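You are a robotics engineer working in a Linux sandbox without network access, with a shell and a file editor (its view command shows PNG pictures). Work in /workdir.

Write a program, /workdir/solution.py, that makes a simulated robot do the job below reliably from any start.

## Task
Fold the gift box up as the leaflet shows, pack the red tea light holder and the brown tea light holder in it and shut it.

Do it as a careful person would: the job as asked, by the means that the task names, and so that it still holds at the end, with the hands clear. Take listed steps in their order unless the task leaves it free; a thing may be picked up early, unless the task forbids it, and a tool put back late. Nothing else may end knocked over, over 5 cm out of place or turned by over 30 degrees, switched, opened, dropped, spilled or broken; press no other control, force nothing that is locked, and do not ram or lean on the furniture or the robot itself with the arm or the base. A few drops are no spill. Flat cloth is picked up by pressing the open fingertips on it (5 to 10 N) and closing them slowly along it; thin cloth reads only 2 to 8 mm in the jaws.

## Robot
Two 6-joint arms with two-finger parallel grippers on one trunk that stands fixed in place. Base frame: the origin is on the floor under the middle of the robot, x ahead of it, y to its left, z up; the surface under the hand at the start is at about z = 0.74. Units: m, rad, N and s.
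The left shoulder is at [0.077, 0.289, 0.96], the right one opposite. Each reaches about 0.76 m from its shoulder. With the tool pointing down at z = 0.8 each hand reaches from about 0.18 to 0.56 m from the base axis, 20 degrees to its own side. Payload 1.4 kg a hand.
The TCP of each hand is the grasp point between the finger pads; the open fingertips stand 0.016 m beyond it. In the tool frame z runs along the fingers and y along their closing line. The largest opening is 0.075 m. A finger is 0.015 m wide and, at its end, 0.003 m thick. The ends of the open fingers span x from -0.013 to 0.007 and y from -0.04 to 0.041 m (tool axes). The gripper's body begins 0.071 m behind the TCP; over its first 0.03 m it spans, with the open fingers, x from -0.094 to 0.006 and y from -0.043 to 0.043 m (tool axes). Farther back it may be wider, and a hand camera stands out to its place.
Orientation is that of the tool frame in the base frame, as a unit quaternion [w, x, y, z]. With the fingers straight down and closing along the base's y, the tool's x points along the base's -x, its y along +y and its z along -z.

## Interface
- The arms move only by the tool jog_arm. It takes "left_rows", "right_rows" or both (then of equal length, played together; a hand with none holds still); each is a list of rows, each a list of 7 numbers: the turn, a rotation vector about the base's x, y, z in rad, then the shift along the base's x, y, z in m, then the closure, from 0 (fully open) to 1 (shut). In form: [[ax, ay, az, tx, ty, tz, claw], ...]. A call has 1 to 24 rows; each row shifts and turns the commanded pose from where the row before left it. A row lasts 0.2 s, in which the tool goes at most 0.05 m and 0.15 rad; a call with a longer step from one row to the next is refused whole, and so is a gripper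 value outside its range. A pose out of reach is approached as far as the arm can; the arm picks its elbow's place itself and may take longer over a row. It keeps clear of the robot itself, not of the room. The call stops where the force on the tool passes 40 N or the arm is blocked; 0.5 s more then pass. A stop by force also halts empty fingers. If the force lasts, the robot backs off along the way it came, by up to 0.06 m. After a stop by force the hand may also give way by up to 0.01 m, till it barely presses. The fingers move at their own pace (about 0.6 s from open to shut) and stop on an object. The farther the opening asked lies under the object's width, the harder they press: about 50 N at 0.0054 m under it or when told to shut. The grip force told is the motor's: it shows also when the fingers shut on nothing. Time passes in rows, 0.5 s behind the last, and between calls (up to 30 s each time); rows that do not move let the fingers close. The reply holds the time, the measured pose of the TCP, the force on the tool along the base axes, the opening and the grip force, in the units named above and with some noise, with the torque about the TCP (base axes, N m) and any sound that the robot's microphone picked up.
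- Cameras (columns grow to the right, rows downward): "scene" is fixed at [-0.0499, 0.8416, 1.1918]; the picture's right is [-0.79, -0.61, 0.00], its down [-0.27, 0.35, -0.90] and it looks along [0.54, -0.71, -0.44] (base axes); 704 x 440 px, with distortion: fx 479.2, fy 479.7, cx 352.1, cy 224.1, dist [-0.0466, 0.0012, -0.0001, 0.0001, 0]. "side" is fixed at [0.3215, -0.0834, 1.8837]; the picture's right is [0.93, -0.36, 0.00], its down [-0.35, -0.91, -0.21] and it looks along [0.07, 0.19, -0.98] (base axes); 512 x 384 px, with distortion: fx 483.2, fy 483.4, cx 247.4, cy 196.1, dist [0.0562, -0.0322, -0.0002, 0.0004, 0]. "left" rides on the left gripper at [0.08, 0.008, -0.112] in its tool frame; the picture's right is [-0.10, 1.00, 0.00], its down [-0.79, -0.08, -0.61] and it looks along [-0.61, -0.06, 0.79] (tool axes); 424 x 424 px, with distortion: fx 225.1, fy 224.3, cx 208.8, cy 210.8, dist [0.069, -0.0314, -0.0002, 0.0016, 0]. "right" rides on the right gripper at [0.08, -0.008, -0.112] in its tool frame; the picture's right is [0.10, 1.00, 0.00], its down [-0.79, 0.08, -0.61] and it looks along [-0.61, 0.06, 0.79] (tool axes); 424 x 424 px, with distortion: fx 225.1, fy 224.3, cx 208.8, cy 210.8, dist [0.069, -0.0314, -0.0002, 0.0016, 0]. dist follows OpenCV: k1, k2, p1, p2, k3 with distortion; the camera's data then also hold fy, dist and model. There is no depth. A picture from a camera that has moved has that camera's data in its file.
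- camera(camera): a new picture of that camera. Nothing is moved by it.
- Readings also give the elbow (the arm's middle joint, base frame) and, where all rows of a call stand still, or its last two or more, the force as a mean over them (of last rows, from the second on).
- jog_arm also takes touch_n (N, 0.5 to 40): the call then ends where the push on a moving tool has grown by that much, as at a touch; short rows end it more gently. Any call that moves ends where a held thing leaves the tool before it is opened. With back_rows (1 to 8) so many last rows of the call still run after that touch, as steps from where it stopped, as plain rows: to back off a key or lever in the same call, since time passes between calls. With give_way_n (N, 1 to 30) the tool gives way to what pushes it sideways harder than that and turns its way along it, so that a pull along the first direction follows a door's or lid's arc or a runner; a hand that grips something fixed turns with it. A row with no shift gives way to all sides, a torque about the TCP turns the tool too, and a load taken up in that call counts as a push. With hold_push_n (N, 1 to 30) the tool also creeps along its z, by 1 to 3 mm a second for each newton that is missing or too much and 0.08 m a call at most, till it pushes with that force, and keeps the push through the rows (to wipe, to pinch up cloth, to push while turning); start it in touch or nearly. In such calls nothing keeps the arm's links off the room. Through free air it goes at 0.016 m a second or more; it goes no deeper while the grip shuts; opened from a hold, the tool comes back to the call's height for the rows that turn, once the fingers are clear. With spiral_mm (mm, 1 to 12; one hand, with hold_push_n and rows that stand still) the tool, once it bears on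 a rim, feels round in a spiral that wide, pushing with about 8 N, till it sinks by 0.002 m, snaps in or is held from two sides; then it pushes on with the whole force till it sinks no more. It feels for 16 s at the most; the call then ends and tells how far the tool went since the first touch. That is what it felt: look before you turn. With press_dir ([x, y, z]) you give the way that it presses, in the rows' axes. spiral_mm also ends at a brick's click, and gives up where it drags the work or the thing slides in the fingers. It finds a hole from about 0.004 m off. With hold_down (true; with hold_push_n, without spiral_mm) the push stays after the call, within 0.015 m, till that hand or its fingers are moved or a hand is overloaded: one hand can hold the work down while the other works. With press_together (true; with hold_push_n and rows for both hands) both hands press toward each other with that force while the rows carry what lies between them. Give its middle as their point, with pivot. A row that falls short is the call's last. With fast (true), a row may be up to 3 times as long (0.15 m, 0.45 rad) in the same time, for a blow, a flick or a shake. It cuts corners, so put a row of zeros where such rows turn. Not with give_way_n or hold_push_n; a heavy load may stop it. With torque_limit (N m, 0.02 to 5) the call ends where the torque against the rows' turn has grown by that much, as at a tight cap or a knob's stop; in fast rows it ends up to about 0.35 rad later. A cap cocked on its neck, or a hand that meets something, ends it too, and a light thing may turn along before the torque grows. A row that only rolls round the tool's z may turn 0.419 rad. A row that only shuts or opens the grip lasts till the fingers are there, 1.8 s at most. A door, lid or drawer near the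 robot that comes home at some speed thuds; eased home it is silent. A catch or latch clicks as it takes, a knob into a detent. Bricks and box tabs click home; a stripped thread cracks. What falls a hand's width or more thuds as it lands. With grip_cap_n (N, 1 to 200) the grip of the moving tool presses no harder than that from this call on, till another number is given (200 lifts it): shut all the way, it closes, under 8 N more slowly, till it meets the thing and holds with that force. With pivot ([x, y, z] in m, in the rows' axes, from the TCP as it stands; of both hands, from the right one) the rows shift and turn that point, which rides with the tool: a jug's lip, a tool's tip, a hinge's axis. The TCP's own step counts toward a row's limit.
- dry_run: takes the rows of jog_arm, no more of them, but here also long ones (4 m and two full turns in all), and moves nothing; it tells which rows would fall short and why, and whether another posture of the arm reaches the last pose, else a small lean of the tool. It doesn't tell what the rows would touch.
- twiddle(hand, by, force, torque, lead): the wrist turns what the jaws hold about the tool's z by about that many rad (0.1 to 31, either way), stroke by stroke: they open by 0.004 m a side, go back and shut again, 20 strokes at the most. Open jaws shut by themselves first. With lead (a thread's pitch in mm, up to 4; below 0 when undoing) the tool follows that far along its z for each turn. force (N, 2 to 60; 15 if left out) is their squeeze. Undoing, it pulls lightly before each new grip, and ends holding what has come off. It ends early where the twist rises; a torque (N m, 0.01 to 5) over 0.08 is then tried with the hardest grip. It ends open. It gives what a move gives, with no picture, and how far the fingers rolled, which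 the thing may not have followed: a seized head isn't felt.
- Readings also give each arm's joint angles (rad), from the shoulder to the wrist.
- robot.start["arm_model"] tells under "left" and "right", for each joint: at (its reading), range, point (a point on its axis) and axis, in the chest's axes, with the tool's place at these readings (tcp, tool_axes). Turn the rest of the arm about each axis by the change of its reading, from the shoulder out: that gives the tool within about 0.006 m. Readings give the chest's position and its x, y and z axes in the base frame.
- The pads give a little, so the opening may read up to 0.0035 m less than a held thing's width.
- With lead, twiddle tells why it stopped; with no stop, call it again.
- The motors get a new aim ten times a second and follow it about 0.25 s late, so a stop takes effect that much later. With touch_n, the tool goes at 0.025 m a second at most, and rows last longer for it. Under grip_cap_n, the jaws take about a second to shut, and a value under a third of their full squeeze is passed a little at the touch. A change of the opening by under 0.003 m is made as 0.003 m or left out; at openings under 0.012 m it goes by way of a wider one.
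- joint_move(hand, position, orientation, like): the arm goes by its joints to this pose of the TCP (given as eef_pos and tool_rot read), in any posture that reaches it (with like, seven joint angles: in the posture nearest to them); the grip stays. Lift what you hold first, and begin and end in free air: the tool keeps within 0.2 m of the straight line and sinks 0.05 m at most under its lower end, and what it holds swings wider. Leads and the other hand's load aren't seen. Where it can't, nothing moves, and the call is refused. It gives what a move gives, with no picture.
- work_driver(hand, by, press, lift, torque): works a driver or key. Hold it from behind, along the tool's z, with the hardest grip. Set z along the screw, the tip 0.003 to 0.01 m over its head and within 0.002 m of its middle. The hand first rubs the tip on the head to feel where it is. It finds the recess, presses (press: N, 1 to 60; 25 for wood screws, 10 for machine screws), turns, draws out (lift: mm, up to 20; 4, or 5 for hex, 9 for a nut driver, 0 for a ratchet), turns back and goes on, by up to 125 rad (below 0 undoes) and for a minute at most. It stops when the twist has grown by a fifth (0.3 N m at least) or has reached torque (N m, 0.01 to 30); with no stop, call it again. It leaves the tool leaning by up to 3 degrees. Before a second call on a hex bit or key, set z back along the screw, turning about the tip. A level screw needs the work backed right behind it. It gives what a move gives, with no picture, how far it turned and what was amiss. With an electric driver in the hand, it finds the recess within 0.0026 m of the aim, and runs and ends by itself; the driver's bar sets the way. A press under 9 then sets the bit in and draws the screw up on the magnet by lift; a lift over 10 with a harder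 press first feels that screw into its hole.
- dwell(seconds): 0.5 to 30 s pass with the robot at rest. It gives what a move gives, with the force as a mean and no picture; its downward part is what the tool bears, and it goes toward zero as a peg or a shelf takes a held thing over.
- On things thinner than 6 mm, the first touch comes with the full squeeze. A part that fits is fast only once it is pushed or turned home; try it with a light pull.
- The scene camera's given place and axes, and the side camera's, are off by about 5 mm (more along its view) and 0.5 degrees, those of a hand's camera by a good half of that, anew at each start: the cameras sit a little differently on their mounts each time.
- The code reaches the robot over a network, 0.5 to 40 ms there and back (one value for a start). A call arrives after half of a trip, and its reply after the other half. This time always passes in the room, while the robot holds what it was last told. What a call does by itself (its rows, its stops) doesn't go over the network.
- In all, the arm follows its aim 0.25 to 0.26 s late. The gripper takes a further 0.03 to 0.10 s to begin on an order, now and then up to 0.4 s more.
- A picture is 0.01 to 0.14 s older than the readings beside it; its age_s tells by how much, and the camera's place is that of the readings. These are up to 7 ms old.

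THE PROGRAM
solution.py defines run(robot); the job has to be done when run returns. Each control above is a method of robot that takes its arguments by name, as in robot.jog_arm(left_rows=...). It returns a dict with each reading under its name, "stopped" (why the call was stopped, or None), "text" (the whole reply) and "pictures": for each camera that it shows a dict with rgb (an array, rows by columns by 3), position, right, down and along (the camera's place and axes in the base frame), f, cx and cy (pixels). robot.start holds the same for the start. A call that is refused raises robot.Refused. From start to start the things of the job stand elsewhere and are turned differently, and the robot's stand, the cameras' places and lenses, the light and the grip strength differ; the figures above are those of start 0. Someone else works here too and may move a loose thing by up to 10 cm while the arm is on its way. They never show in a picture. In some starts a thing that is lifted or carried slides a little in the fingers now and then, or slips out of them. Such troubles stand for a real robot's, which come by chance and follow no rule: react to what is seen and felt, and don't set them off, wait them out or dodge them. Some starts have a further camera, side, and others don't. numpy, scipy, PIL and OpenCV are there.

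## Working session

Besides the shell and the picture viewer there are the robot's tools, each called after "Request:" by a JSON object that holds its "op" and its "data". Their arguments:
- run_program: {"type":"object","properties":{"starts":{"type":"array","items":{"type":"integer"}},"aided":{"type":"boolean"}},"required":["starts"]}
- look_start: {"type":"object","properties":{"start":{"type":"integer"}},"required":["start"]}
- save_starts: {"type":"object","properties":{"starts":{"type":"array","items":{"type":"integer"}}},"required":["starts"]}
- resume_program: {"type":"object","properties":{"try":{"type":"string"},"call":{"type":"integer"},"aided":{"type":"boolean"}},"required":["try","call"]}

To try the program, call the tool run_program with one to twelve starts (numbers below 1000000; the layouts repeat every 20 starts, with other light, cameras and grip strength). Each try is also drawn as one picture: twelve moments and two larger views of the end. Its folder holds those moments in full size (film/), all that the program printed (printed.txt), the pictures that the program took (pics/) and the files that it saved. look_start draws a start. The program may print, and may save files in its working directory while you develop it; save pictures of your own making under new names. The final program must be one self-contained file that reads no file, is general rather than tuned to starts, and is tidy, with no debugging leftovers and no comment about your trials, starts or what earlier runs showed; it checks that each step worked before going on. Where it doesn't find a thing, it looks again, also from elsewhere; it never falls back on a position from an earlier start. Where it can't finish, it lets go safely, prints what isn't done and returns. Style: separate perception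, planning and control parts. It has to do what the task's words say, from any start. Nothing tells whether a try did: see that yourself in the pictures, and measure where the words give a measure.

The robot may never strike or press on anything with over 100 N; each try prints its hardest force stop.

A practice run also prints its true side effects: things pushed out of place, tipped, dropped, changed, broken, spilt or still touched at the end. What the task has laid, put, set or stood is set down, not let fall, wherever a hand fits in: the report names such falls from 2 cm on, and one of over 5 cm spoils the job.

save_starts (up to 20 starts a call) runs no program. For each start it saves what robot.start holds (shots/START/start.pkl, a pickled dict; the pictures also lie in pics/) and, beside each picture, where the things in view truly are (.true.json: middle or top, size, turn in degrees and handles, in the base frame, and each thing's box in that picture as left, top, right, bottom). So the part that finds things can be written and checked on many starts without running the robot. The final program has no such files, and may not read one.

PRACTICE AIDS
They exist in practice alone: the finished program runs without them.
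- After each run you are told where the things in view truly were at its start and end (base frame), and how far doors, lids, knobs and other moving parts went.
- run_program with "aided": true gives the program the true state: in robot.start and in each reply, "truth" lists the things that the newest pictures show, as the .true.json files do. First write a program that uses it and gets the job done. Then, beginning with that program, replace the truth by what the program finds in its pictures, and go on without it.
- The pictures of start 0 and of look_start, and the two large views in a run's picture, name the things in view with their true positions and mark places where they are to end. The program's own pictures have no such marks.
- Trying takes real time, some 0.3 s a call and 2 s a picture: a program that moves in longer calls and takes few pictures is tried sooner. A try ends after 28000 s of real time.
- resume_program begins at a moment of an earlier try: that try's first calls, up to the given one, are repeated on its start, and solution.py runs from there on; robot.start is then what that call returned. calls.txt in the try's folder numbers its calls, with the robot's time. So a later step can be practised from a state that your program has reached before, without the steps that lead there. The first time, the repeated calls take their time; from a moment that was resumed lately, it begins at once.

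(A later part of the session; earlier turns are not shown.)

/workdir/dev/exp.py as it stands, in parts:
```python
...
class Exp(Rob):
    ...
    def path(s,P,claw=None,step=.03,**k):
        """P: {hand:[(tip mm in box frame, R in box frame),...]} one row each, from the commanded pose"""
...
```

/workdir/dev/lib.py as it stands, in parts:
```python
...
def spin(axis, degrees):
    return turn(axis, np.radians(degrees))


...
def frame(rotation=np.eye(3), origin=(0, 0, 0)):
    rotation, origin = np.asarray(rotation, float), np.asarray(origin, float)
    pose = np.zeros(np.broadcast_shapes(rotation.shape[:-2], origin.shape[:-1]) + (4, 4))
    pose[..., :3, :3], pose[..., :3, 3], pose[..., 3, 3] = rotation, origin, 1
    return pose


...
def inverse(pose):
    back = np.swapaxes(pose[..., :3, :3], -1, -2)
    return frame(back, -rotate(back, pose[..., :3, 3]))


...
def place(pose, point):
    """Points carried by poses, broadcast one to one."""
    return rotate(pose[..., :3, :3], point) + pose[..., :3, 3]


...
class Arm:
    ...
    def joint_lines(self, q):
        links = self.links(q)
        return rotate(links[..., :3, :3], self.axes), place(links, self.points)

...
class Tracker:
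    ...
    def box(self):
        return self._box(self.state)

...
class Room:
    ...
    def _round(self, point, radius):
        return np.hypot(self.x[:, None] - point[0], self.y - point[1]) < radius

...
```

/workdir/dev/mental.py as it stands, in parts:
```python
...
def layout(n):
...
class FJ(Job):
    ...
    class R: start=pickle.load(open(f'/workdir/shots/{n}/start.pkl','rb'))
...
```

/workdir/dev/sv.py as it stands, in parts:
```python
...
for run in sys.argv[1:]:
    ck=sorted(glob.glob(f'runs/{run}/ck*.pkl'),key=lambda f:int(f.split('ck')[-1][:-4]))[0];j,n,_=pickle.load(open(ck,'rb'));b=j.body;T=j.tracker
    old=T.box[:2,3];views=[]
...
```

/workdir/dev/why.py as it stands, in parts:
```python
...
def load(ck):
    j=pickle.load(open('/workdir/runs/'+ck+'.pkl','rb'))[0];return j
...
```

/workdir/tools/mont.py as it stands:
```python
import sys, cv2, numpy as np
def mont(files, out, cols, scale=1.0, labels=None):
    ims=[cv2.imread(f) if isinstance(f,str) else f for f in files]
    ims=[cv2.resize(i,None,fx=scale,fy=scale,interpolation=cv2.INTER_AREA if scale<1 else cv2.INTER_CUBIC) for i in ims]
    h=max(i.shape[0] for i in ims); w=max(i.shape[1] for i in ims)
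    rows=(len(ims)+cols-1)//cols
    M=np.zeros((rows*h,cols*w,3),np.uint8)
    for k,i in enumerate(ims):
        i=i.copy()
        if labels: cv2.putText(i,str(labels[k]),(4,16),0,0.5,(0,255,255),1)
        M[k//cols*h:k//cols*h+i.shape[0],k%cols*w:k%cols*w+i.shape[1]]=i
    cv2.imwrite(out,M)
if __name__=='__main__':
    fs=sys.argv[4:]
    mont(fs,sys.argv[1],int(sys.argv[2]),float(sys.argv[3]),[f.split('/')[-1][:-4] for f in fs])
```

Request:
{"op": "run_program", "data": {"starts": [124,126,127,128,108,104], "aided": true}}

```text
start 124: the program ran to its end; ended at 2354 s after 897 calls; force stops 0; side effects: none; picture: runs/102_start124/film.png
truly, at the start (base frame, m): gift box middle [0.27, 0.182, 0.741], turned 11.0 degrees; tea light holder middle [0.357, -0.089, 0.749], turned -14.0 degrees; gift box inside top [0.27, 0.184, 0.743], turned 11.0 degrees; tea light holder middle [0.524, -0.117, 0.749], turned 139.0 degrees; pepper mill leaflet middle [0.533, -0.458, 0.887], turned -90.0 degrees; mill foot middle [0.405, -0.458, 0.827], turned -90.0 degrees; gift box right back ear middle [0.36, 0.306, 0.741], turned to 0.0 degrees (shut 90.0, open 0.0); gift box leaflet middle [0.532, 0.202, 0.887], turned -90.0 degrees; gift box back wall middle [0.251, 0.286, 0.741], turned to -0.0 degrees (shut 90.0, open 0.0); gift box right side middle [0.379, 0.203, 0.741], turned to 0.0 degrees (shut 90.0, open 0.0); mill knob middle [0.355, -0.338, 0.75], turned -90.0 degrees; gift box right lid wing middle [0.33, 0.406, 0.741], turned to 0.0 degrees (shut 90.0, open 0.0); gift box lid middle [0.232, 0.385, 0.741], turned to 0.0 degrees (shut 90.0, open 0.0); mill collar middle [0.255, -0.338, 0.748], turned -90.0 degrees; mill barrel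 middle [0.39, -0.663, 0.775], turned -90.0 degrees; gift box right front ear middle [0.399, 0.097, 0.741], turned to -0.0 degrees (shut 90.0, open 0.0)
truly, at the end (base frame, m): gift box middle [0.359, 0.063, 0.741], turned 1.0 degrees; tea light holder middle [0.32, 0.063, 0.752], turned 1.0 degrees; gift box inside top [0.359, 0.064, 0.743], turned 1.0 degrees; tea light holder middle [0.396, 0.067, 0.752], turned 94.0 degrees; gift box wall top middle [0.36, -0.016, 0.789], turned to 91.1 degrees (shut 90.0, open 0.0); gift box lid middle [0.359, 0.069, 0.788], turned to 92.8 degrees (shut 90.0, open 0.0); gift box lid flap middle [0.36, -0.008, 0.767], turned to 87.1 degrees (shut 90.0, open 0.0); gift box inner wall middle [0.36, -0.012, 0.766], turned to 88.1 degrees (shut 90.0, open 0.0); gift box front wall middle [0.36, -0.019, 0.766], turned to 89.4 degrees (shut 90.0, open 0.0); gift box right front ear middle [0.418, -0.015, 0.766], turned to 89.6 degrees (shut 90.0, open 0.0); gift box right lid wing middle [0.439, 0.067, 0.769], turned to 96.6 degrees (shut 90.0, open 0.0); gift box left front ear middle [0.303, -0.016, 0.766], turned to 89.6 degrees (shut 90.0, open 0.0); gift box right side middle [0.446, 0.064, 0.766], turned to 89.4 degrees (shut 90.0, open 0.0); gift box left lid wing middle [0.278, 0.065, 0.769], turned to 91.3 degrees (shut 90.0, open 0.0); gift box left side middle [0.273, 0.062, 0.766], turned to 89.4 degrees (shut 90.0, open 0.0); pyramid post middle [0.29, 0.592, 0.8], turned -90.0 degrees
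truly, parts that move: gift box right back ear turns from 90 (shut) to 0 (open) degrees: 0 at the start, -36.8 to 139.6 on the way, 89.5 at the end; gift box back wall turns from 90 (shut) to 0 (open) degrees: -0 at the start, -1.4 to 90.5 on the way, 88.4 at the end; gift box right side turns from 90 (shut) to 0 (open) degrees: 0 at the start, 0 to 148.6 on the way, 89.4 at the end; gift box right lid wing turns from 90 (shut) to 0 (open) degrees: 0 at the start, 0 to 162 on the way, 96.6 at the end; gift box lid turns from 90 (shut) to 0 (open) degrees: 0 at the start, -0.3 to 92.8 on the way, 92.8 at the end; gift box right front ear turns from 90 (shut) to 0 (open) degrees: -0 at the start, -36.9 to 139.1 on the way, 89.6 at the end; gift box left back ear turns from 90 (shut) to 0 (open) degrees: 0 at the start, -26.7 to 138.4 on the way, 89.5 at the end; gift box front wall turns from 90 (shut) to 0 (open) degrees: -0 at the start, -0.1 to 90.8 on the way, 89.4 at the end

start 126: the program ran to its end; ended at 2250 s after 875 calls; force stops 0; side effects: none; picture: runs/102_start126/film.png
truly, at the start (base frame, m): gift box middle [0.379, 0.205, 0.741], turned 19.0 degrees; tea light holder middle [0.348, -0.036, 0.749], turned 4.0 degrees; gift box inside top [0.379, 0.206, 0.743], turned 19.0 degrees; tea light holder middle [0.361, -0.128, 0.749], turned 15.0 degrees; gift box back wall middle [0.346, 0.305, 0.741], turned to -0.0 degrees (shut 90.0, open 0.0); gift box right back ear middle [0.45, 0.339, 0.741], turned to 0.0 degrees (shut 90.0, open 0.0); gift box left back ear middle [0.241, 0.269, 0.741], turned to 0.0 degrees (shut 90.0, open 0.0); gift box right side middle [0.484, 0.24, 0.741], turned to 0.0 degrees (shut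 90.0, open 0.0); gift box left side middle [0.274, 0.169, 0.741], turned to 0.0 degrees (shut 90.0, open 0.0); gift box lid middle [0.314, 0.4, 0.741], turned to -0.0 degrees (shut 90.0, open 0.0); gift box front wall middle [0.413, 0.104, 0.741], turned to -0.0 degrees (shut 90.0, open 0.0); gift box right lid wing middle [0.408, 0.435, 0.741], turned to 0.0 degrees (shut 90.0, open 0.0); gift box left lid wing middle [0.217, 0.371, 0.741], turned to 0.0 degrees (shut 90.0, open 0.0); gift box leaflet middle [0.626, 0.206, 0.887], turned -87.0 degrees; gift box wall top middle [0.422, 0.078, 0.741], turned to -0.0 degrees (shut 90.0, open 0.0); gift box right front ear middle [0.518, 0.138, 0.741], turned to -0.0 degrees (shut 90.0, open 0.0)
truly, at the end (base frame, m): gift box middle [0.402, 0.092, 0.741], turned -1.0 degrees; tea light holder middle [0.358, 0.095, 0.752], turned 33.0 degrees; gift box inside top [0.402, 0.093, 0.743], turned -1.0 degrees; tea light holder middle [0.435, 0.101, 0.752], turned 148.0 degrees; gift box lid middle [0.402, 0.099, 0.788], turned to 93.6 degrees (shut 90.0, open 0.0); gift box left lid wing middle [0.322, 0.098, 0.77], turned to 94.3 degrees (shut 90.0, open 0.0); gift box wall top middle [0.401, 0.013, 0.789], turned to 91.7 degrees (shut 90.0, open 0.0); gift box left side middle [0.316, 0.093, 0.766], turned to 89.4 degrees (shut 90.0, open 0.0); gift box left back ear middle [0.344, 0.171, 0.766], turned to 89.4 degrees (shut 90.0, open 0.0); gift box back wall middle [0.404, 0.174, 0.766], turned to 87.5 degrees (shut 90.0, open 0.0); gift box lid flap middle [0.401, 0.022, 0.767], turned to 86.1 degrees (shut 90.0, open 0.0); gift box inner wall middle [0.401, 0.017, 0.766], turned to 87.4 degrees (shut 90.0, open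 0.0); gift box left front ear middle [0.343, 0.014, 0.766], turned to 89.6 degrees (shut 90.0, open 0.0); gift box front wall middle [0.401, 0.01, 0.766], turned to 89.4 degrees (shut 90.0, open 0.0); gift box right lid wing middle [0.482, 0.095, 0.77], turned to 97.0 degrees (shut 90.0, open 0.0); gift box right back ear middle [0.464, 0.169, 0.766], turned to 89.4 degrees (shut 90.0, open 0.0)
truly, parts that move: gift box back wall turns from 90 (shut) to 0 (open) degrees: -0 at the start, -1.4 to 90.5 on the way, 87.5 at the end; gift box right back ear turns from 90 (shut) to 0 (open) degrees: 0 at the start, -31.7 to 139.5 on the way, 89.4 at the end; gift box left back ear turns from 90 (shut) to 0 (open) degrees: 0 at the start, -27.9 to 139.4 on the way, 89.4 at the end; gift box right side turns from 90 (shut) to 0 (open) degrees: 0 at the start, 0 to 147.5 on the way, 89.4 at the end; gift box left side turns from 90 (shut) to 0 (open) degrees: 0 at the start, 0 to 146.3 on the way, 89.4 at the end; gift box lid turns from 90 (shut) to 0 (open) degrees: -0 at the start, -0.3 to 93.6 on the way, 93.6 at the end; gift box front wall turns from 90 (shut) to 0 (open) degrees: -0 at the start, -0.1 to 90.8 on the way, 89.4 at the end; gift box right lid wing turns from 90 (shut) to 0 (open) degrees: 0 at the start, 0 to 162.1 on the way, 97 at the end

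start 127: the program ran to its end; ended at 709 s after 290 calls; force stops 19, the hardest at 40 N; side effects: none; picture: runs/102_start127/film.png
truly, at the start (base frame, m): gift box middle [0.27, 0.169, 0.741], turned 1.0 degrees; tea light holder middle [0.193, -0.068, 0.749], turned -67.0 degrees; gift box inside top [0.27, 0.171, 0.743], turned 1.0 degrees; tea light holder middle [0.313, -0.106, 0.749], turned 39.0 degrees; gift box inner wall middle [0.272, 0.009, 0.741], turned to 0.0 degrees (shut 90.0, open 0.0); gift box wall top middle [0.271, 0.036, 0.741], turned to -0.0 degrees (shut 90.0, open 0.0); gift box front wall middle [0.271, 0.063, 0.741], turned to -0.0 degrees (shut 90.0, open 0.0); gift box right front ear middle [0.381, 0.063, 0.741], turned to -0.0 degrees (shut 90.0, open 0.0); gift box left front ear middle [0.16, 0.06, 0.741], turned to -0.0 degrees (shut 90.0, open 0.0); gift box leaflet middle [0.526, 0.208, 0.887], turned -89.0 degrees; gift box back wall middle [0.269, 0.275, 0.741], turned to -0.0 degrees (shut 90.0, open 0.0); gift box right back ear middle [0.379, 0.275, 0.741], turned to 0.0 degrees (shut 90.0, open 0.0); gift box right side middle [0.38, 0.17, 0.741], turned to 0.0 degrees (shut 90.0, open 0.0); mill head middle [0.335, -0.243, 0.759], turned -90.0 degrees; gift box lid middle [0.267, 0.375, 0.741], turned to 0.0 degrees (shut 90.0, open 0.0); gift box right lid wing middle [0.368, 0.379, 0.741], turned to 0.0 degrees (shut 90.0, open 0.0)
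truly, at the end (base frame, m): gift box middle [0.385, -0.022, 0.741], turned 36.0 degrees; tea light holder middle [0.211, -0.154, 0.749], turned -82.0 degrees; gift box inside top [0.384, -0.021, 0.743], turned 36.0 degrees; tea light holder middle [0.28, -0.43, 0.749], turned 24.0 degrees; gift box front wall middle [0.447, -0.108, 0.742], turned to 0.3 degrees (shut 90.0, open 0.0); gift box right side middle [0.456, 0.029, 0.766], turned to 86.9 degrees (shut 90.0, open 0.0); gift box wall top middle [0.463, -0.13, 0.742], turned to -0.1 degrees (shut 90.0, open 0.0); gift box right front ear middle [0.524, -0.054, 0.765], turned to -13.2 degrees (shut 90.0, open 0.0); gift box left side middle [0.308, -0.077, 0.764], turned to 70.6 degrees (shut 90.0, open 0.0); gift box left front ear middle [0.371, -0.165, 0.764], turned to -0.3 degrees (shut 90.0, open 0.0); gift box inner wall middle [0.478, -0.152, 0.742], turned to -0.1 degrees (shut 90.0, open 0.0); gift box back wall middle [0.323, 0.064, 0.741], turned to -0.0 degrees (shut 90.0, open 0.0); gift box right back ear middle [0.4, 0.118, 0.765], turned to -13.3 degrees (shut 90.0, open 0.0); gift box left back ear middle [0.247, 0.008, 0.764], turned to -0.1 degrees (shut 90.0, open 0.0); mill head middle [0.335, -0.243, 0.759], turned -90.0 degrees; mill foot middle [0.405, -0.458, 0.827], turned -90.0 degrees
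truly, parts that move: gift box inner wall turns from 90 (shut) to 0 (open) degrees: 0 at the start, -0.1 to 0 on the way, -0.1 at the end; gift box wall top turns from 90 (shut) to 0 (open) degrees: -0 at the start, -0.1 to -0 on the way, -0.1 at the end; gift box front wall turns from 90 (shut) to 0 (open) degrees: -0 at the start, -0 to 0.6 on the way, 0.3 at the end; gift box right front ear turns from 90 (shut) to 0 (open) degrees: -0 at the start, -27.9 to 0.1 on the way, -13.2 at the end; gift box left front ear turns from 90 (shut) to 0 (open) degrees: -0 at the start, -0.3 to 0.5 on the way, -0.3 at the end; gift box back wall turns from 90 (shut) to 0 (open) degrees: -0 at the start, -0.5 to 0.4 on the way, -0 at the end; gift box right back ear turns from 90 (shut) to 0 (open) degrees: 0 at the start, -27.9 to 0.1 on the way, -13.3 at the end; gift box right side turns from 90 (shut) to 0 (open) degrees: 0 at the start, 0 to 146.3 on the way, 86.9 at the end
/workdir/dev/lib.py:999: RuntimeWarning: invalid value encountered in cast
  cells = ((points - self.CORNER) / self.CELL + 0.5).astype(int).clip(0, np.array(self.SHAPE) - 1)

start 128: the program ran to its end; ended at 2651 s after 1019 calls; force stops 0; side effects: none; picture: runs/102_start128/film.png
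truly, at the start (base frame, m): gift box middle [0.249, 0.188, 0.741], turned -7.0 degrees; tea light holder middle [0.288, -0.094, 0.749], turned 89.0 degrees; gift box inside top [0.25, 0.19, 0.743], turned -7.0 degrees; tea light holder middle [0.373, 0.003, 0.749], turned 103.0 degrees; gift box leaflet middle [0.531, 0.255, 0.887], turned -91.0 degrees; gift box right back ear middle [0.372, 0.279, 0.741], turned to 0.0 degrees (shut 90.0, open 0.0); mill foot middle [0.405, -0.408, 0.827], turned -90.0 degrees; gift box back wall middle [0.262, 0.293, 0.741], turned to -0.0 degrees (shut 90.0, open 0.0); gift box right side middle [0.359, 0.175, 0.741], turned to 0.0 degrees (shut 90.0, open 0.0); pepper mill leaflet middle [0.533, -0.408, 0.887], turned -90.0 degrees; mill collar middle [0.255, -0.288, 0.748], turned -90.0 degrees; mill knob middle [0.355, -0.288, 0.75], turned -90.0 degrees; gift box right lid wing middle [0.374, 0.384, 0.741], turned to 0.0 degrees (shut 90.0, open 0.0); gift box lid middle [0.274, 0.393, 0.741], turned to 0.0 degrees (shut 90.0, open 0.0); gift box left back ear middle [0.152, 0.306, 0.741], turned to 0.0 degrees (shut 90.0, open 0.0); gift box left side middle [0.14, 0.201, 0.741], turned to 0.0 degrees (shut 90.0, open 0.0)
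truly, at the end (base frame, m): gift box middle [0.36, 0.058, 0.741], turned 0.0 degrees; tea light holder middle [0.319, 0.058, 0.752], turned 119.0 degrees; gift box inside top [0.36, 0.06, 0.743], turned 0.0 degrees; tea light holder middle [0.392, 0.064, 0.752], turned -42.0 degrees; gift box lid middle [0.36, 0.065, 0.788], turned to 93.4 degrees (shut 90.0, open 0.0); gift box left lid wing middle [0.279, 0.063, 0.77], turned to 93.7 degrees (shut 90.0, open 0.0); gift box wall top middle [0.36, -0.02, 0.789], turned to 94.1 degrees (shut 90.0, open 0.0); gift box left side middle [0.274, 0.059, 0.766], turned to 89.7 degrees (shut 90.0, open 0.0); gift box left back ear middle [0.301, 0.137, 0.766], turned to 89.4 degrees (shut 90.0, open 0.0); gift box back wall middle [0.361, 0.141, 0.766], turned to 87.5 degrees (shut 90.0, open 0.0); gift box lid flap middle [0.36, -0.012, 0.768], turned to 86.3 degrees (shut 90.0, open 0.0); gift box inner wall middle [0.36, -0.016, 0.765], turned to 85.0 degrees (shut 90.0, open 0.0); gift box front wall middle [0.36, -0.023, 0.766], turned to 89.4 degrees (shut 90.0, open 0.0); gift box right lid wing middle [0.44, 0.062, 0.77], turned to 97.3 degrees (shut 90.0, open 0.0); gift box right back ear middle [0.42, 0.137, 0.766], turned to 89.4 degrees (shut 90.0, open 0.0); gift box right side middle [0.447, 0.058, 0.766], turned to 89.7 degrees (shut 90.0, open 0.0)
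truly, parts that move: gift box right back ear turns from 90 (shut) to 0 (open) degrees: 0 at the start, -27.9 to 139.9 on the way, 89.4 at the end; gift box back wall turns from 90 (shut) to 0 (open) degrees: -0 at the start, -1 to 90.5 on the way, 87.5 at the end; gift box right side turns from 90 (shut) to 0 (open) degrees: 0 at the start, 0 to 146.3 on the way, 89.7 at the end; gift box right lid wing turns from 90 (shut) to 0 (open) degrees: 0 at the start, 0 to 162.6 on the way, 97.3 at the end; gift box lid turns from 90 (shut) to 0 (open) degrees: 0 at the start, -0.3 to 93.4 on the way, 93.4 at the end; gift box left back ear turns from 90 (shut) to 0 (open) degrees: 0 at the start, -27.9 to 139 on the way, 89.4 at the end; gift box left side turns from 90 (shut) to 0 (open) degrees: 0 at the start, 0 to 146.6 on the way, 89.7 at the end; gift box front wall turns from 90 (shut) to 0 (open) degrees: -0 at the start, -0.1 to 91 on the way, 89.4 at the end

start 108: the program ran to its end; ended at 2957 s after 1088 calls; force stops 0; side effects: none; picture: runs/102_start108/film.png
truly, at the start (base frame, m): gift box middle [0.249, 0.188, 0.741], turned -7.0 degrees; tea light holder middle [0.288, -0.094, 0.749], turned 89.0 degrees; gift box inside top [0.25, 0.19, 0.743], turned -7.0 degrees; tea light holder middle [0.373, 0.003, 0.749], turned 103.0 degrees; gift box inner wall middle [0.23, 0.029, 0.741], turned to 0.0 degrees (shut 90.0, open 0.0); gift box wall top middle [0.233, 0.056, 0.741], turned to -0.0 degrees (shut 90.0, open 0.0); gift box front wall middle [0.237, 0.083, 0.741], turned to -0.0 degrees (shut 90.0, open 0.0); gift box right front ear middle [0.346, 0.068, 0.741], turned to -0.0 degrees (shut 90.0, open 0.0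); gift box back wall middle [0.262, 0.293, 0.741], turned to -0.0 degrees (shut 90.0, open 0.0); mill head middle [0.335, -0.193, 0.759], turned -90.0 degrees; gift box right back ear middle [0.372, 0.279, 0.741], turned to 0.0 degrees (shut 90.0, open 0.0); gift box leaflet middle [0.531, 0.255, 0.887], turned -91.0 degrees; maple band middle [0.225, -0.193, 0.746], turned -90.0 degrees; gift box right side middle [0.359, 0.175, 0.741], turned to 0.0 degrees (shut 90.0, open 0.0); gift box lid middle [0.274, 0.393, 0.741], turned to 0.0 degrees (shut 90.0, open 0.0); gift box right lid wing middle [0.374, 0.384, 0.741], turned to 0.0 degrees (shut 90.0, open 0.0)
truly, at the end (base frame, m): gift box middle [0.355, 0.026, 0.741], turned -2.0 degrees; tea light holder middle [0.328, -0.346, 0.749], turned -122.0 degrees; gift box inside top [0.355, 0.028, 0.743], turned -2.0 degrees; tea light holder middle [0.404, -0.253, 0.749], turned 62.0 degrees; gift box left lid wing middle [0.278, 0.208, 0.809], turned to 90.9 degrees (shut 90.0, open 0.0); gift box left back ear middle [0.298, 0.11, 0.766], turned to 82.0 degrees (shut 90.0, open 0.0); gift box lid flap middle [0.362, 0.27, 0.859], turned to 66.5 degrees (shut 90.0, open 0.0); gift box right back ear middle [0.417, 0.106, 0.765], turned to 83.4 degrees (shut 90.0, open 0.0); gift box lid middle [0.36, 0.215, 0.792], turned to 35.4 degrees (shut 90.0, open 0.0); gift box left side middle [0.269, 0.028, 0.766], turned to 89.7 degrees (shut 90.0, open 0.0); gift box wall top middle [0.353, -0.052, 0.789], turned to 94.5 degrees (shut 90.0, open 0.0); gift box right lid wing middle [0.44, 0.204, 0.809], turned to 97.1 degrees (shut 90.0, open 0.0); mill barrel middle [0.39, -0.613, 0.775], turned -90.0 degrees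; gift box back wall middle [0.358, 0.132, 0.743], turned to 3.4 degrees (shut 90.0, open 0.0); gift box right side middle [0.442, 0.024, 0.766], turned to 90.3 degrees (shut 90.0, open 0.0); gift box inner wall middle [0.353, -0.049, 0.765], turned to 84.6 degrees (shut 90.0, open 0.0)
truly, parts that move: gift box inner wall turns from 90 (shut) to 0 (open) degrees: 0 at the start, 0 to 106.7 on the way, 84.6 at the end; gift box wall top turns from 90 (shut) to 0 (open) degrees: -0 at the start, -0.1 to 115.9 on the way, 94.5 at the end; gift box front wall turns from 90 (shut) to 0 (open) degrees: -0 at the start, -0.2 to 90.8 on the way, 89.4 at the end; gift box right front ear turns from 90 (shut) to 0 (open) degrees: -0 at the start, -27.8 to 138.4 on the way, 89.6 at the end; gift box back wall turns from 90 (shut) to 0 (open) degrees: -0 at the start, -1.2 to 23.8 on the way, 3.4 at the end; gift box right back ear turns from 90 (shut) to 0 (open) degrees: 0 at the start, -27.9 to 143.9 on the way, 83.4 at the end; gift box right side turns from 90 (shut) to 0 (open) degrees: 0 at the start, 0 to 147.7 on the way, 90.3 at the end; gift box lid turns from 90 (shut) to 0 (open) degrees: 0 at the start, -0.3 to 77.9 on the way, 35.4 at the end

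start 104: the program ran to its end; ended at 2362 s after 909 calls; force stops 1, the hardest at 40 N; side effects: none; picture: runs/102_start104/film.png
truly, at the start (base frame, m): gift box middle [0.27, 0.182, 0.741], turned 11.0 degrees; tea light holder middle [0.357, -0.089, 0.749], turned -14.0 degrees; gift box inside top [0.27, 0.184, 0.743], turned 11.0 degrees; tea light holder middle [0.524, -0.117, 0.749], turned 139.0 degrees; pepper mill leaflet middle [0.533, -0.458, 0.887], turned -90.0 degrees; mill foot middle [0.405, -0.458, 0.827], turned -90.0 degrees; gift box leaflet middle [0.532, 0.202, 0.887], turned -90.0 degrees; gift box right side middle [0.379, 0.203, 0.741], turned to 0.0 degrees (shut 90.0, open 0.0); mill knob middle [0.355, -0.338, 0.75], turned -90.0 degrees; gift box right back ear middle [0.36, 0.306, 0.741], turned to 0.0 degrees (shut 90.0, open 0.0); gift box right front ear middle [0.399, 0.097, 0.741], turned to -0.0 degrees (shut 90.0, open 0.0); gift box front wall middle [0.29, 0.078, 0.741], turned to -0.0 degrees (shut 90.0, open 0.0); gift box back wall middle [0.251, 0.286, 0.741], turned to -0.0 degrees (shut 90.0, open 0.0); mill collar middle [0.255, -0.338, 0.748], turned -90.0 degrees; gift box wall top middle [0.295, 0.051, 0.741], turned to -0.0 degrees (shut 90.0, open 0.0); mill barrel middle [0.39, -0.663, 0.775], turned -90.0 degrees
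truly, at the end (base frame, m): gift box middle [0.363, 0.097, 0.741], turned 0.0 degrees; tea light holder middle [0.32, 0.098, 0.752], turned 27.0 degrees; gift box inside top [0.363, 0.099, 0.743], turned 0.0 degrees; tea light holder middle [0.399, 0.099, 0.752], turned -178.0 degrees; gift box lid middle [0.363, 0.104, 0.788], turned to 93.8 degrees (shut 90.0, open 0.0); gift box left lid wing middle [0.281, 0.101, 0.769], turned to 89.3 degrees (shut 90.0, open 0.0); gift box wall top middle [0.364, 0.018, 0.789], turned to 94.6 degrees (shut 90.0, open 0.0); gift box left side middle [0.277, 0.097, 0.766], turned to 89.8 degrees (shut 90.0, open 0.0); gift box left back ear middle [0.303, 0.175, 0.766], turned to 89.4 degrees (shut 90.0, open 0.0); gift box back wall middle [0.363, 0.18, 0.766], turned to 87.5 degrees (shut 90.0, open 0.0); gift box lid flap middle [0.364, 0.027, 0.767], turned to 85.9 degrees (shut 90.0, open 0.0); gift box inner wall middle [0.364, 0.022, 0.765], turned to 84.5 degrees (shut 90.0, open 0.0); gift box left front ear middle [0.306, 0.018, 0.766], turned to 89.6 degrees (shut 90.0, open 0.0); gift box front wall middle [0.364, 0.015, 0.766], turned to 89.4 degrees (shut 90.0, open 0.0); gift box right lid wing middle [0.444, 0.102, 0.769], turned to 94.2 degrees (shut 90.0, open 0.0); gift box right back ear middle [0.422, 0.176, 0.766], turned to 89.4 degrees (shut 90.0, open 0.0)
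truly, parts that move: gift box right side turns from 90 (shut) to 0 (open) degrees: 0 at the start, 0 to 151.6 on the way, 89.8 at the end; gift box right back ear turns from 90 (shut) to 0 (open) degrees: 0 at the start, -48.6 to 139.6 on the way, 89.4 at the end; gift box right front ear turns from 90 (shut) to 0 (open) degrees: -0 at the start, -48.6 to 139.6 on the way, 89.6 at the end; gift box front wall turns from 90 (shut) to 0 (open) degrees: -0 at the start, -0.1 to 90.6 on the way, 89.4 at the end; gift box back wall turns from 90 (shut) to 0 (open) degrees: -0 at the start, -0.7 to 90.5 on the way, 87.5 at the end; gift box wall top turns from 90 (shut) to 0 (open) degrees: -0 at the start, -0 to 113.6 on the way, 94.6 at the end; gift box inner wall turns from 90 (shut) to 0 (open) degrees: 0 at the start, -0.1 to 109.6 on the way, 84.5 at the end; gift box left side turns from 90 (shut) to 0 (open) degrees: 0 at the start, 0 to 147.4 on the way, 89.8 at the end
```

```bash
cd /workdir; for r in runs/102_*; do echo "## $r"; grep -E "MOVED|NEAR|monitor" $r/out.txt | cut -c1-130 | awk '{k=$2 $3 $NF $(NF-1); if (k!=l || $2=="MOVED") print; l=k}' | head -24; done
```

```text
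## runs/102_start104
152 MOVED mill foot [ 2. -1.  0.] since 151
152 NEAR right 4 2/4 sphere 28 [ 347. -470.  815.] ['clear_way', 'carry_holder']
153 MOVED mill foot [ 3. -3. -6.] since 152
154 MOVED mill foot [ 0.  4. -2.] since 153
817 MOVED mill foot [ 2. -2.  0.] since 816
820 MOVED mill foot [ 1. -6. -3.] since 819
820 NEAR right 1 3/24 sphere 8 [ 397. -428.  812.] ['attempt', 'carry_holder']
822 MOVED mill foot [0. 7. 0.] since 821
## runs/102_start108
115 MOVED mill foot [ 0.  2. -1.] since 111
## runs/102_start124
145 MOVED pepper mill leaflet [ 1. -3.  0.] since 21
## runs/102_start126
320 NEAR right 4 0/24 sphere 11 [ 414. -204.  817.] ['clear_way', 'carry_holder']
## runs/102_start127
270 NEAR left 2 0/16 sphere 35 [540. -59. 963.] ['persist', 'let_go']
280 NEAR left -13 0/4 sphere 35 [553. -43. 990.] ['travel', 'rise']
## runs/102_start128
234 MOVED mill foot [ 2. -1.  0.] since 233
237 MOVED mill foot [ 2. -2. -4.] since 236
238 MOVED mill foot [ 0.  3. -2.] since 237
829 NEAR left 3 7/8 sphere 4 [332. 629. 820.] ['attempt', 'stroke']
919 MOVED mill foot [ 0. -5.  0.] since 916
920 MOVED mill foot [2. 1. 0.] since 919
926 MOVED mill foot [ 0. -5. -3.] since 925
928 MOVED mill foot [1. 8. 0.] since 927
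```

```bash
cd /workdir; grep -v -E "NEAR" runs/102_start127/out.txt | tail -42 | sed -E 's/\.[0-9]+//g; s/  +/ /g' | cut -c1-170
```

```text
250 look l q0/0 j[-4 0 0] L=58~(60) err [-16 6 2]
252 look l q0/0 j[2 0 0] L=57(60) err [-16 5 1]
257 grip 39 68 | l [-47 -23 1] F[ 2 -2 -20] f20 w68 g0 | RF-13 RB-13 R87 L60
258 HALT stopped in row 16 (left hand): the force on the tool passed its limit at 40 N (the readings are from after the stop); the commanded pose is now the measured one 
259 HALT an aim is out of reach | l [-45 -70 20] F[0 0 0] f16 w32 g1 | RF-13 RB-13 R87 L125
261 HALT an aim is out of reach | l [-49 -81. 19] F[0 0 0] f6 w44 g1 | RF-13 RB-13 R87 L112
263 HALT an aim is out of reach | l [-48 -80 31] F[0 0 0] f4 w56 g0 | RF-13 RB-13 R87 L71
265 HALT stopped in row 1 (left hand): the force on the tool passed its limit at 40 N (the readings are from after the stop); the commanded pose is now the measured one |
267 HALT an aim is out of reach | l [-28 -84 39] F[0 0 0] f15 w74 g0 | RF-13 RB-13 R87 L71
268 HALT an aim is out of reach | l [-14 -95 56] F[0 0 0] f3 w74 g0 | RF-13 RB-13 R87 L71
268 HALT an aim is out of reach | l [-14 -95 56] F[0 0 0] f3 w74 g0 | RF-13 RB-13 R87 L71
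268 HALT an aim is out of reach | l [-14 -95 56] F[0 0 0] f3 w74 g0 | RF-13 RB-13 R87 L71
268 HITCH no free way | l [-14 -95 56] F[0 0 0] f3 w74 g0 | RF-13 RB-13 R87 L71
269 HALT stopped in row 6 (left hand): the force on the tool passed its limit at 40 N (the readings are from after the stop); the commanded pose is now the measured one |
271 HALT an aim is out of reach | l [ 0 -91 70] F[0 0 0] f9 w74 g0 | RF-13 RB-13 R87 L71
273 HALT an aim is out of reach | l [ 6 -92 72] F[0 0 0] f3 w74 g0 | RF-13 RB-13 R87 L71
275 HALT an aim is out of reach | l [ 7 -89 72] F[0 0 0] f8 w74 g0 | RF-13 RB-13 R87 L71
277 HALT an aim is out of reach | l [ 15 -88 64] F[0 0 0] f14 w74 g0 | RF-13 RB-13 R87 L71
281 HALT stopped in row 1 (left hand): the force on the tool passed its limit at 40 N (the readings are from after the stop); the commanded pose is now the measured one |
281 HALT an aim is out of reach | l [ 19 -90 73] F[0 0 0] f2 w74 g0 | RF-13 RB-13 R87 L71
281 HALT an aim is out of reach | l [ 19 -90 73] F[0 0 0] f2 w74 g0 | RF-13 RB-13 R87 L71
282 HALT stopped in row 1 (left hand): the force on the tool passed its limit at 40 N (the readings are from after the stop); the commanded pose is now the measured one |
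282 HALT an aim is out of reach | l [ 18 -88 67] F[0 0 0] f4 w74 g0 | RF-13 RB-13 R87 L71
282 HALT an aim is out of reach | l [ 18 -88 67] F[0 0 0] f4 w74 g0 | RF-13 RB-13 R87 L71
284 HALT stopped in row 2 (left hand): the force on the tool passed its limit at 40 N (the readings are from after the stop); the commanded pose is now the measured one |
284 HALT an aim is out of reach | l [ 18 -89 63] F[0 0 0] f12 w74 g0 | RF-13 RB-13 R87 L71
284 HALT an aim is out of reach | l [ 18 -89 63] F[0 0 0] f12 w74 g0 | RF-13 RB-13 R87 L71
286 HALT stopped in row 2 (left hand): the force on the tool passed its limit at 40 N (the readings are from after the stop); the commanded pose is now the measured one |
286 HALT an aim is out of reach | l [ 22 -95 68] F[0 0 0] f13 w74 g0 | RF-13 RB-13 R87 L71
286 HALT an aim is out of reach | l [ 22 -95 68] F[0 0 0] f13 w74 g0 | RF-13 RB-13 R87 L71
287 HALT stopped in row 2 (left hand): the force on the tool passed its limit at 40 N (the readings are from after the stop); the commanded pose is now the measured one |
287 HALT an aim is out of reach | l [ 19 -88 59] F[0 0 0] f5 w74 g0 | RF-13 RB-13 R87 L71
287 HALT an aim is out of reach | l [ 19 -88 59] F[0 0 0] f5 w74 g0 | RF-13 RB-13 R87 L71
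288 HALT stopped in row 2 (left hand): the force on the tool passed its limit at 40 N (the readings are from after the stop); the commanded pose is now the measured one |
288 HALT an aim is out of reach | l [ 20 -88 62] F[0 0 0] f5 w74 g0 | RF-13 RB-13 R87 L71
288 HALT an aim is out of reach | l [ 20 -88 62] F[0 0 0] f5 w74 g0 | RF-13 RB-13 R87 L71
289 HALT stopped in row 2 (left hand): the force on the tool passed its limit at 40 N (the readings are from after the stop); the commanded pose is now the measured one |
289 HALT an aim is out of reach | l [ 19 -88 61] F[0 0 0] f3 w74 g0 | RF-13 RB-13 R87 L71
289 HALT an aim is out of reach | l [ 19 -88 61] F[0 0 0] f3 w74 g0 | RF-13 RB-13 R87 L71
UNFINISHED the box was lost from sight
289 === MARK fail t 709 RF-13 RB-13 R87 L71 (385, -22, 0, 36, 0)
wall 361 MB 425 clock 709 n 290
```

```bash
cd /workdir; python3 - <<'EOF'
import cv2,numpy as np,sys,glob
sys.path.insert(0,'tools')
from mont import mont
fs=sorted(glob.glob('runs/101_start127/film/*.png'))
a=[cv2.imread(f)[60:260,440:640] for f in fs];la=[f.split('/')[-1] for f in fs]
fs=sorted(glob.glob('runs/101_start128/film/*.png'))
b=[cv2.resize(cv2.imread(f)[90:230,270:410],(200,200),interpolation=cv2.INTER_CUBIC) for f in fs]
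for im in a+b: cv2.line(im,(40,0),(40,200),(0,0,255),1)
mont(a+b,'/tmp/m.png',6,1.1,la+[f.split('/')[-1] for f in fs])
EOF
grep -v -E "NEAR" runs/102_start127/out.txt | sed -n '/^2[34][0-9] /p;/^25[0-9] /p' | sed -E 's/\.[0-9]+//g; s/  +/ /g' | cut -c1-330 | tail -12
```

```text
230 top 69 50 | l [-66 -24 0] F[ 4 -2 -21] f20 w51 g6 | RF-13 RB-13 R87 L65
236 look l q0/0 j[-6 1 -1] L=33~(35) err [-17 5 1]
238 look l q0/0 j[ 1 -1 2] L=34(35) err [-18 5 1]
243 grip 25 63 | l [-58 -26. 2] F[ 2 -2 -20] f21 w64 g2 | RF-13 RB-13 R87 L35
244 top 99 37 | l [-56 -28 1] F[ 4 -2 -19] f24 w37 g0 | RF-13 RB-13 R87 L104
250 look l q0/0 j[-4 0 0] L=58~(60) err [-16 6 2]
252 look l q0/0 j[2 0 0] L=57(60) err [-16 5 1]
257 grip 39 68 | l [-47 -23 1] F[ 2 -2 -20] f20 w68 g0 | RF-13 RB-13 R87 L60
258 HALT stopped in row 16 (left hand): the force on the tool passed its limit at 40 N (the readings are from after the stop); the commanded pose is now the measured one | l [-51 -39 6] F[0 0 0] f10 w20 g1 | RF-13 RB-13 R87 L122
259 HALT an aim is out of reach | l [-45 -70 20] F[0 0 0] f16 w32 g1 | RF-13 RB-13 R87 L125
```

View /tmp/m.png

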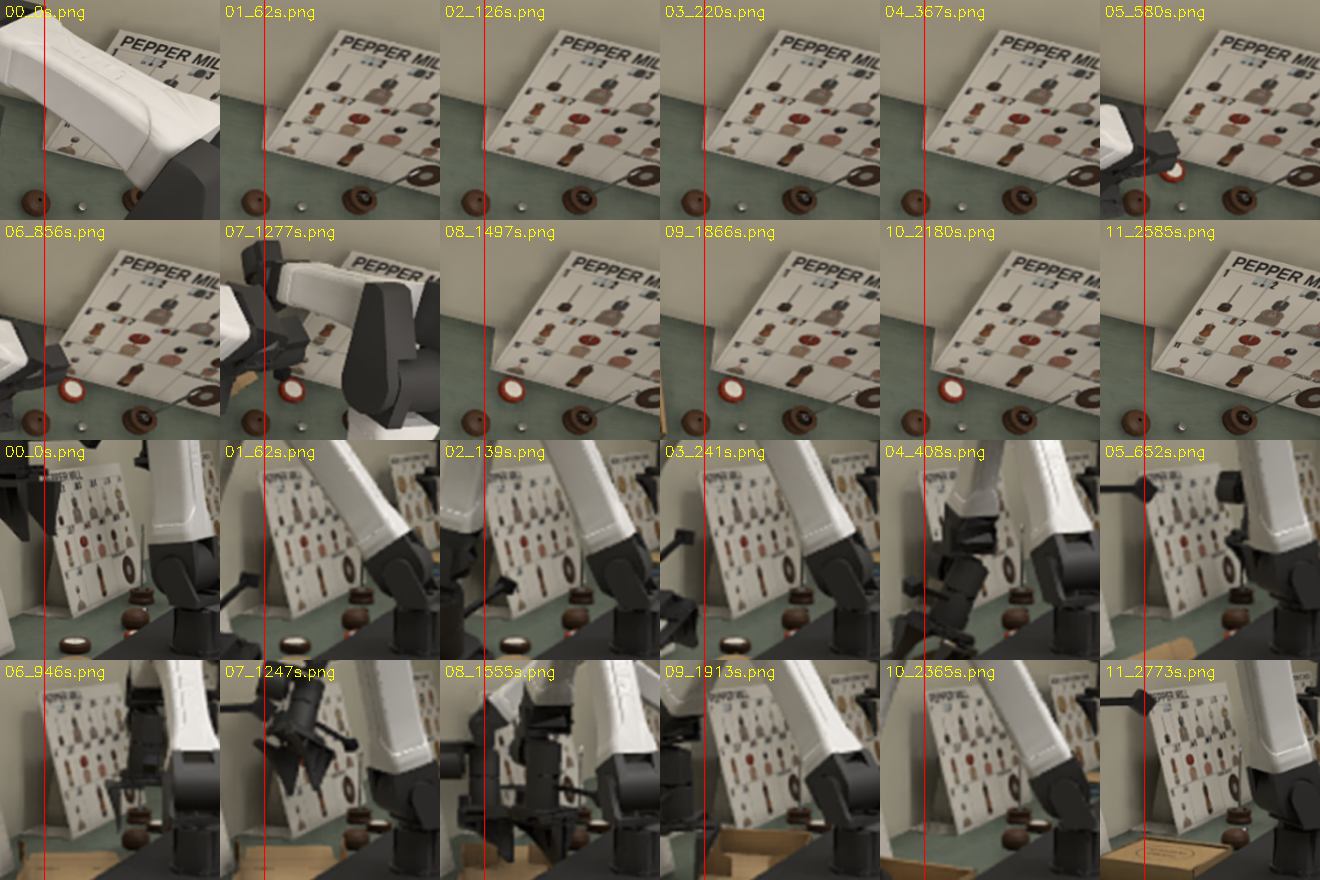

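```bash
cd /workdir; cat > /tmp/edge.py <<'EOF'
import sys,glob,re; sys.path.insert(0,'/workdir/dev')
from mental import layout
from harness import *
out=[]
for r in sorted(glob.glob('/workdir/runs/09[5-9]_*')+glob.glob('/workdir/runs/102_*')):
    cks=sorted(glob.glob(r+'/ck*.pkl'),key=lambda f:int(re.search(r'ck(\d+)',f).group(1)))
    if len(cks)<7: continue
    n=int(r.split('start')[1])%20; box,hs,d,leaf=layout(n)
    if d is None: continue
    marks=[l for l in open(r+'/out.txt') if '=== MARK' in l]
    k=5;j=pickle.load(open(cks[k],'rb'))[0];R=j.room
    x,y,_,yaw,_=eval(marks[k][marks[k].rindex('('):])
    M=j.tracker.box@inverse(frame(spin(Z,yaw),(x,y,741.5)))
    e=place(M,np.array([500+d[0],-198+d[1],800]))
    row=R.heights[np.searchsorted(R.x,e[0]+30)];ys=R.y[(row>60)&(R.y<e[1]+60)]
    f=place(M,np.array([472+d[0],-250+d[1],740]));col=R.heights[:,np.searchsorted(R.y,f[1])];fx=R.x[::-1][(col[::-1]==0).argmax()]
    m=place(M,np.array([405+d[0],-408+d[1],740]));h=R.heights[R._round(m,25)].max()
    g=''
    if leaf:
        e2=place(M,np.array([leaf[0][0]-30,leaf[0][1]-210,800]));row=R.heights[np.searchsorted(R.x,e2[0]+30)];y2=R.y[(row>60)&(R.y>e2[1]-60)]
        g=round(e2[1]-y2.min()) if len(y2) else None
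    out.append(f'{r.split("start")[1]}:{round(ys.max()-e[1]) if len(ys) else None},{round(f[0]-fx)},{g},h{h:.0f}')
print(' '.join(out))
EOF
export OMP_NUM_THREADS=1 OPENBLAS_NUM_THREADS=1; python3 /tmp/edge.py 2>&1 | tail -3; sed -n '/^class Twist/,/^class RollOver/p' src/50_planning.py
```

```text
41:6,9,-1,h150 42:-11,4,,h150 45:5,10,,h182 46:11,8,,h150 47:-2,0,-7,h110 49:-8,-4,-8,h80 51:-7,2,,h150 52:-12,3,,h150 53:4,8,6,h150 55:6,13,,h150 60:-7,11,,h150 74:4,20,,h150 62:-5,5,,h100 63:-2,10,,h182 64:12,2,-8,h150 65:2,4,,h156 68:-6,-6,-1,h110 69:0,1,-5,h150 70:-2,14,7,h70 72:-4,16,,h150 75:2,16,,h150 76:5,17,,h150 77:8,9,,h150 78:-7,13,1,h150 81:11,12,-5,h150 82:-13,6,,h150 84:9,8,-4,h110 87:1,8,0,h100 90:1,6,4,h120 91:-14,-8,,h150 92:-7,8,,h150 95:1,13,,h150 96:3,20,,h150 97:4,22,,h150 112:0,10,,h156 61:9,5,-4,h150 66:-1,3,,h150 67:2,1,-1,h110 71:-9,0,,h150 73:6,13,4,h150 79:0,4,,h90 80:0,8,,h150 83:0,9,,h169 88:1,-7,-3,h100 93:10,9,0,h130 94:-1,3,,h150 104:10,7,-6,h110 108:-5,-5,-2,h100 124:13,7,-3,h110 126:7,4,,h150 128:0,-5,-2,h110
class Twist:
    """The jaws take an ear by its top edge and turn it round its crease, up to `limit`, holding its side upright."""

    name: str
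    flip: int
    pitch: float
    limit: float

    DEPTH = 14.0
    HALF_HEIGHT = 21.5

    @staticmethod
    def site(tracker, name):
        return BLANK.crease_frame(posed(tracker, **{BLANK.panels[name].parent: 89}), name)

    def aim(self, site, angle, opening):
        up, along = Y * np.sign(site[2, 1]), self.flip * rotate(spin(-Y, angle), X)
        rotation = np.c_[along, np.cross(-up, along), -up] @ spin(Y, self.pitch)
        tip = along * self.flip * (34 + 6 * self.flip) + up * (self.HALF_HEIGHT - self.DEPTH)
        return Aim(frame(rotation, tip - rotate(rotation, Z * TIP_Z)), opening, point=Z * TIP_Z).moved(site)


def twist_options(planner, name, goal):
    site, start, options = Twist.site(planner.tracker, name), planner.tracker.angle(name), []
    limits = [goal] + [limit for limit in (105, 75) if start + 60 < limit < goal]
    for flip, pitch, limit in product((1, -1), (0, -12, 12, -24, 24), limits):
        twist = Twist(name, flip, pitch, limit)
        first = twist.aim(site, start, 34)
        aims = [first.raised(45), first] + [twist.aim(site, a, 0) for a in np.linspace(start, limit, 4)[1:]]
        options.append(Option(twist, aims, abs(pitch) / 100 + 0.2 * (limit < goal) + 0.1 * (limit < 100 < goal)))
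    return planner.rate_card_room(options, [name, BLANK.panels[name].parent])


@dataclass
class RollOver:
```

```bash
cd /workdir; cat > /tmp/el.py <<'EOF'
import sys,glob,re; sys.path.insert(0,'/workdir/dev')
from harness import *
j=pickle.load(open('/workdir/runs/102_start127/ck289.pkl','rb'))[0];arm=j.body.arms['left']
fore=arm.points[3]-arm.points[2];print(arm.points,np.arctan2(fore[0],fore[2]).round(3),arm.limits.round(2).tolist())
print(j.body.reply['left_joint angles'])
for e in (0,.3,.5,.55,.62,.65,.7,.8,.9):
    q=np.array([0,.5,e,0,1.57,0]);_,pts=arm.joint_lines(q);print(e,np.linalg.norm((pts[3]-pts[1])[[0,2]]).round(1),end='; ')
EOF
python3 /tmp/el.py; echo; grep -E "plan|slide" runs/102_start127/out.txt | tail -5 | cut -c1-150; sed -n '/^class Stroke/,/^def pin_options/p' src/50_planning.py
```

```text
[[  60.1  300.1  919.1]
 [  80.1  300.1  960. ]
 [  80.1  300.1 1224. ]
 [  20.2  300.1 1469. ]
 [ -19.3  300.1 1543.1]
 [  20.1  264.9 1543.2]] -0.24 [[-2.58, 3.02], [-1.54, 2.06], [0.03, 3.05], [-1.54, 1.54], [0.03, 3.11], [-2.06, 2.06]]
[0.637, 1.257, 0.0, 0.531, 1.168, 0.894, -0.534]
0 512.6; 0.3 516.0; 0.5 511.9; 0.55 510.1; 0.62 507.0; 0.65 505.5; 0.7 502.7; 0.8 496.2; 0.9 488.4; 
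95 plan left 0.4 Stroke(length=47.9, flip=1, pitch=12, along=0, roll=24, press=20, grip=13) None | l [107.2   5.3 138.6] F[0 0 0] f8 w74 g0 | R43
109 slide left Pinch(name='far side', flip=1, pitch=0, along=0) [258. 164.] 15.0 0.6 | l [ 72.2  -6.7 148.1] F[0 0 0] f1 w75 g0 | R68
118 plan left 0.6 Stroke(length=47.9, flip=1, pitch=0, along=-25, roll=38, press=20, grip=13) None | l [ 39.8 -51.  130.4] F[0 0 0] f3 w74 g0 | R68
195 slide left Pinch(name='far side', flip=1, pitch=-28, along=30) [348.  -1.] 30.0 0.8 | r [-107.9 -315.2  187.9] F[0 0 0] f3 w75 g0 | RF-13? RB-13? 
207 plan left 0.9 Stroke(length=47.9, flip=-1, pitch=0, along=25, roll=38, press=20, grip=13) None | l [ 32.4   2.  121.2] F[0 0 0] f9 w74 g0 | RF-13 
class Stroke:
    """One hand folds a panel: the inner finger pins its parent down while the outer one swings it up.

    Points are in the crease's frame.  The hand rolls about the inner fingertip, which stands
    `inset` inside the crease.  A low panel is dragged up by friction on its edge; a steep one
    is pushed over by closing the jaws.
    """

    length: float
    flip: int
    pitch: float
    along: float
    roll: float
    press: float
    grip: float

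    STEEP = 35.0

    def inset(self, angle):
        return min(67 - polar(self.length, angle)[0], 46.0)

    def gap(self, inset, roll, angle):
        """The opening at which the outer finger holds the panel at this angle."""
        face = np.linspace((0, 0), polar(self.length, angle), 97) + polar(HALF_CARD, angle - 90) + (inset, -HALF_CARD)
        return np.where(face @ polar(1, roll + 90) >= -3.0 * (angle < 90), face @ polar(1, roll), -np.inf).max()

    def first_roll(self, start):
        return -3.0 if start < 8 else 0.0

    def course(self, inset, start, goal):
        """Pairs of the hand's roll and the panel's angle, from its start towards a goal."""
        first = self.first_roll(start)
        if start > self.STEEP:
            angles = np.linspace(start, goal, 2 + int((goal - start) / 8))[1:]
            rolls = np.minimum(np.maximum(angles - 82, np.minimum((angles - start) / 3, 8)), self.roll)
            return [(roll, angle) for roll, angle in zip(rolls, angles) if self.gap(inset, roll, angle) > 12]
        rolls = np.linspace(first, self.roll - 6 * (start < 8), 9)[1:]
        height = (polar(self.length, start) + (inset, -HALF_CARD)) @ polar(1, first + 90)
        lifts = height - np.array([inset, -HALF_CARD]) @ polar(1, rolls + 90)
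        return list(zip(rolls, np.minimum(rolls + np.degrees(np.arcsin(np.minimum(lifts / self.length, 1))), goal)))

    def aim(self, site, inset, roll, opening, press=0.0, push=0.0, squeeze=0.0):
        return tip_aim(site, (-inset, self.along, HALF_CARD), attitude(self.flip, roll, self.pitch),
                       opening, -self.flip, (-push, 0, -press), squeeze)

    def key_aims(self, site, all_the_way=True):
        first = self.inset(0)
        late = [self.aim(site, 45, self.roll, opening, self.press, 3) for opening in (60, 25) if all_the_way]
        return [self.aim(site, first - 10, -3, OPEN).raised(65), self.aim(site, first, -3, OPEN, self.press, 3),
                self.aim(site, first, self.roll, 55, self.press, 3), *late]


# For each kind of panel: its length, the grip that drags it up, and places along its crease.  The grip on
# the wall top is light, as a hard one would buckle the next crease instead.
STROKES = {"side": (47.9, 13, (0, -25, 25, -50, 50)), "wing": (39.7, 13, (0, -15, 15)),
           "flap": (39.3, 13, (0, -30, 30)), "wall top": (52.0, 9, (0, -15, 15))}


def moving_with(name):
    return [n for n, moved in zip(BLANK.names, BLANK.moved_by[:, BLANK.index[name]]) if moved]


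def stroke_options(planner, name, setbacks=(), press=20.0):
    """Ways to stroke a panel; those that have met with setbacks count for less."""
    length, grip, places = next(value for key, value in STROKES.items() if name.endswith(key))
    site = BLANK.crease_frame(planner.tracker.panel_poses(), name)
    options = []
    for flip, pitch, along, roll in product((1, -1), (0, -12, 12, -24, 24, -34, 34), places, (38, 32, 24)):
        stroke = Stroke(length, flip, pitch, along, roll, press, grip)
        cost = abs(pitch) / 100 + abs(along) / 400 + (38 - roll) / 30
        cost += sum(0.07 + 0.07 * (failed.pitch == pitch) for failed in setbacks if failed.flip == flip)
        options.append(Option(stroke, stroke.key_aims(site, name != "wall top"), cost))
    touched = moving_with(name) + ["near front ear", "far front ear"] * (name != "wall top")
    return planner.rate_card_room(options, touched)


def pin_options(planner, spots, force, leans=(0, 20, 38), touched=()):
```

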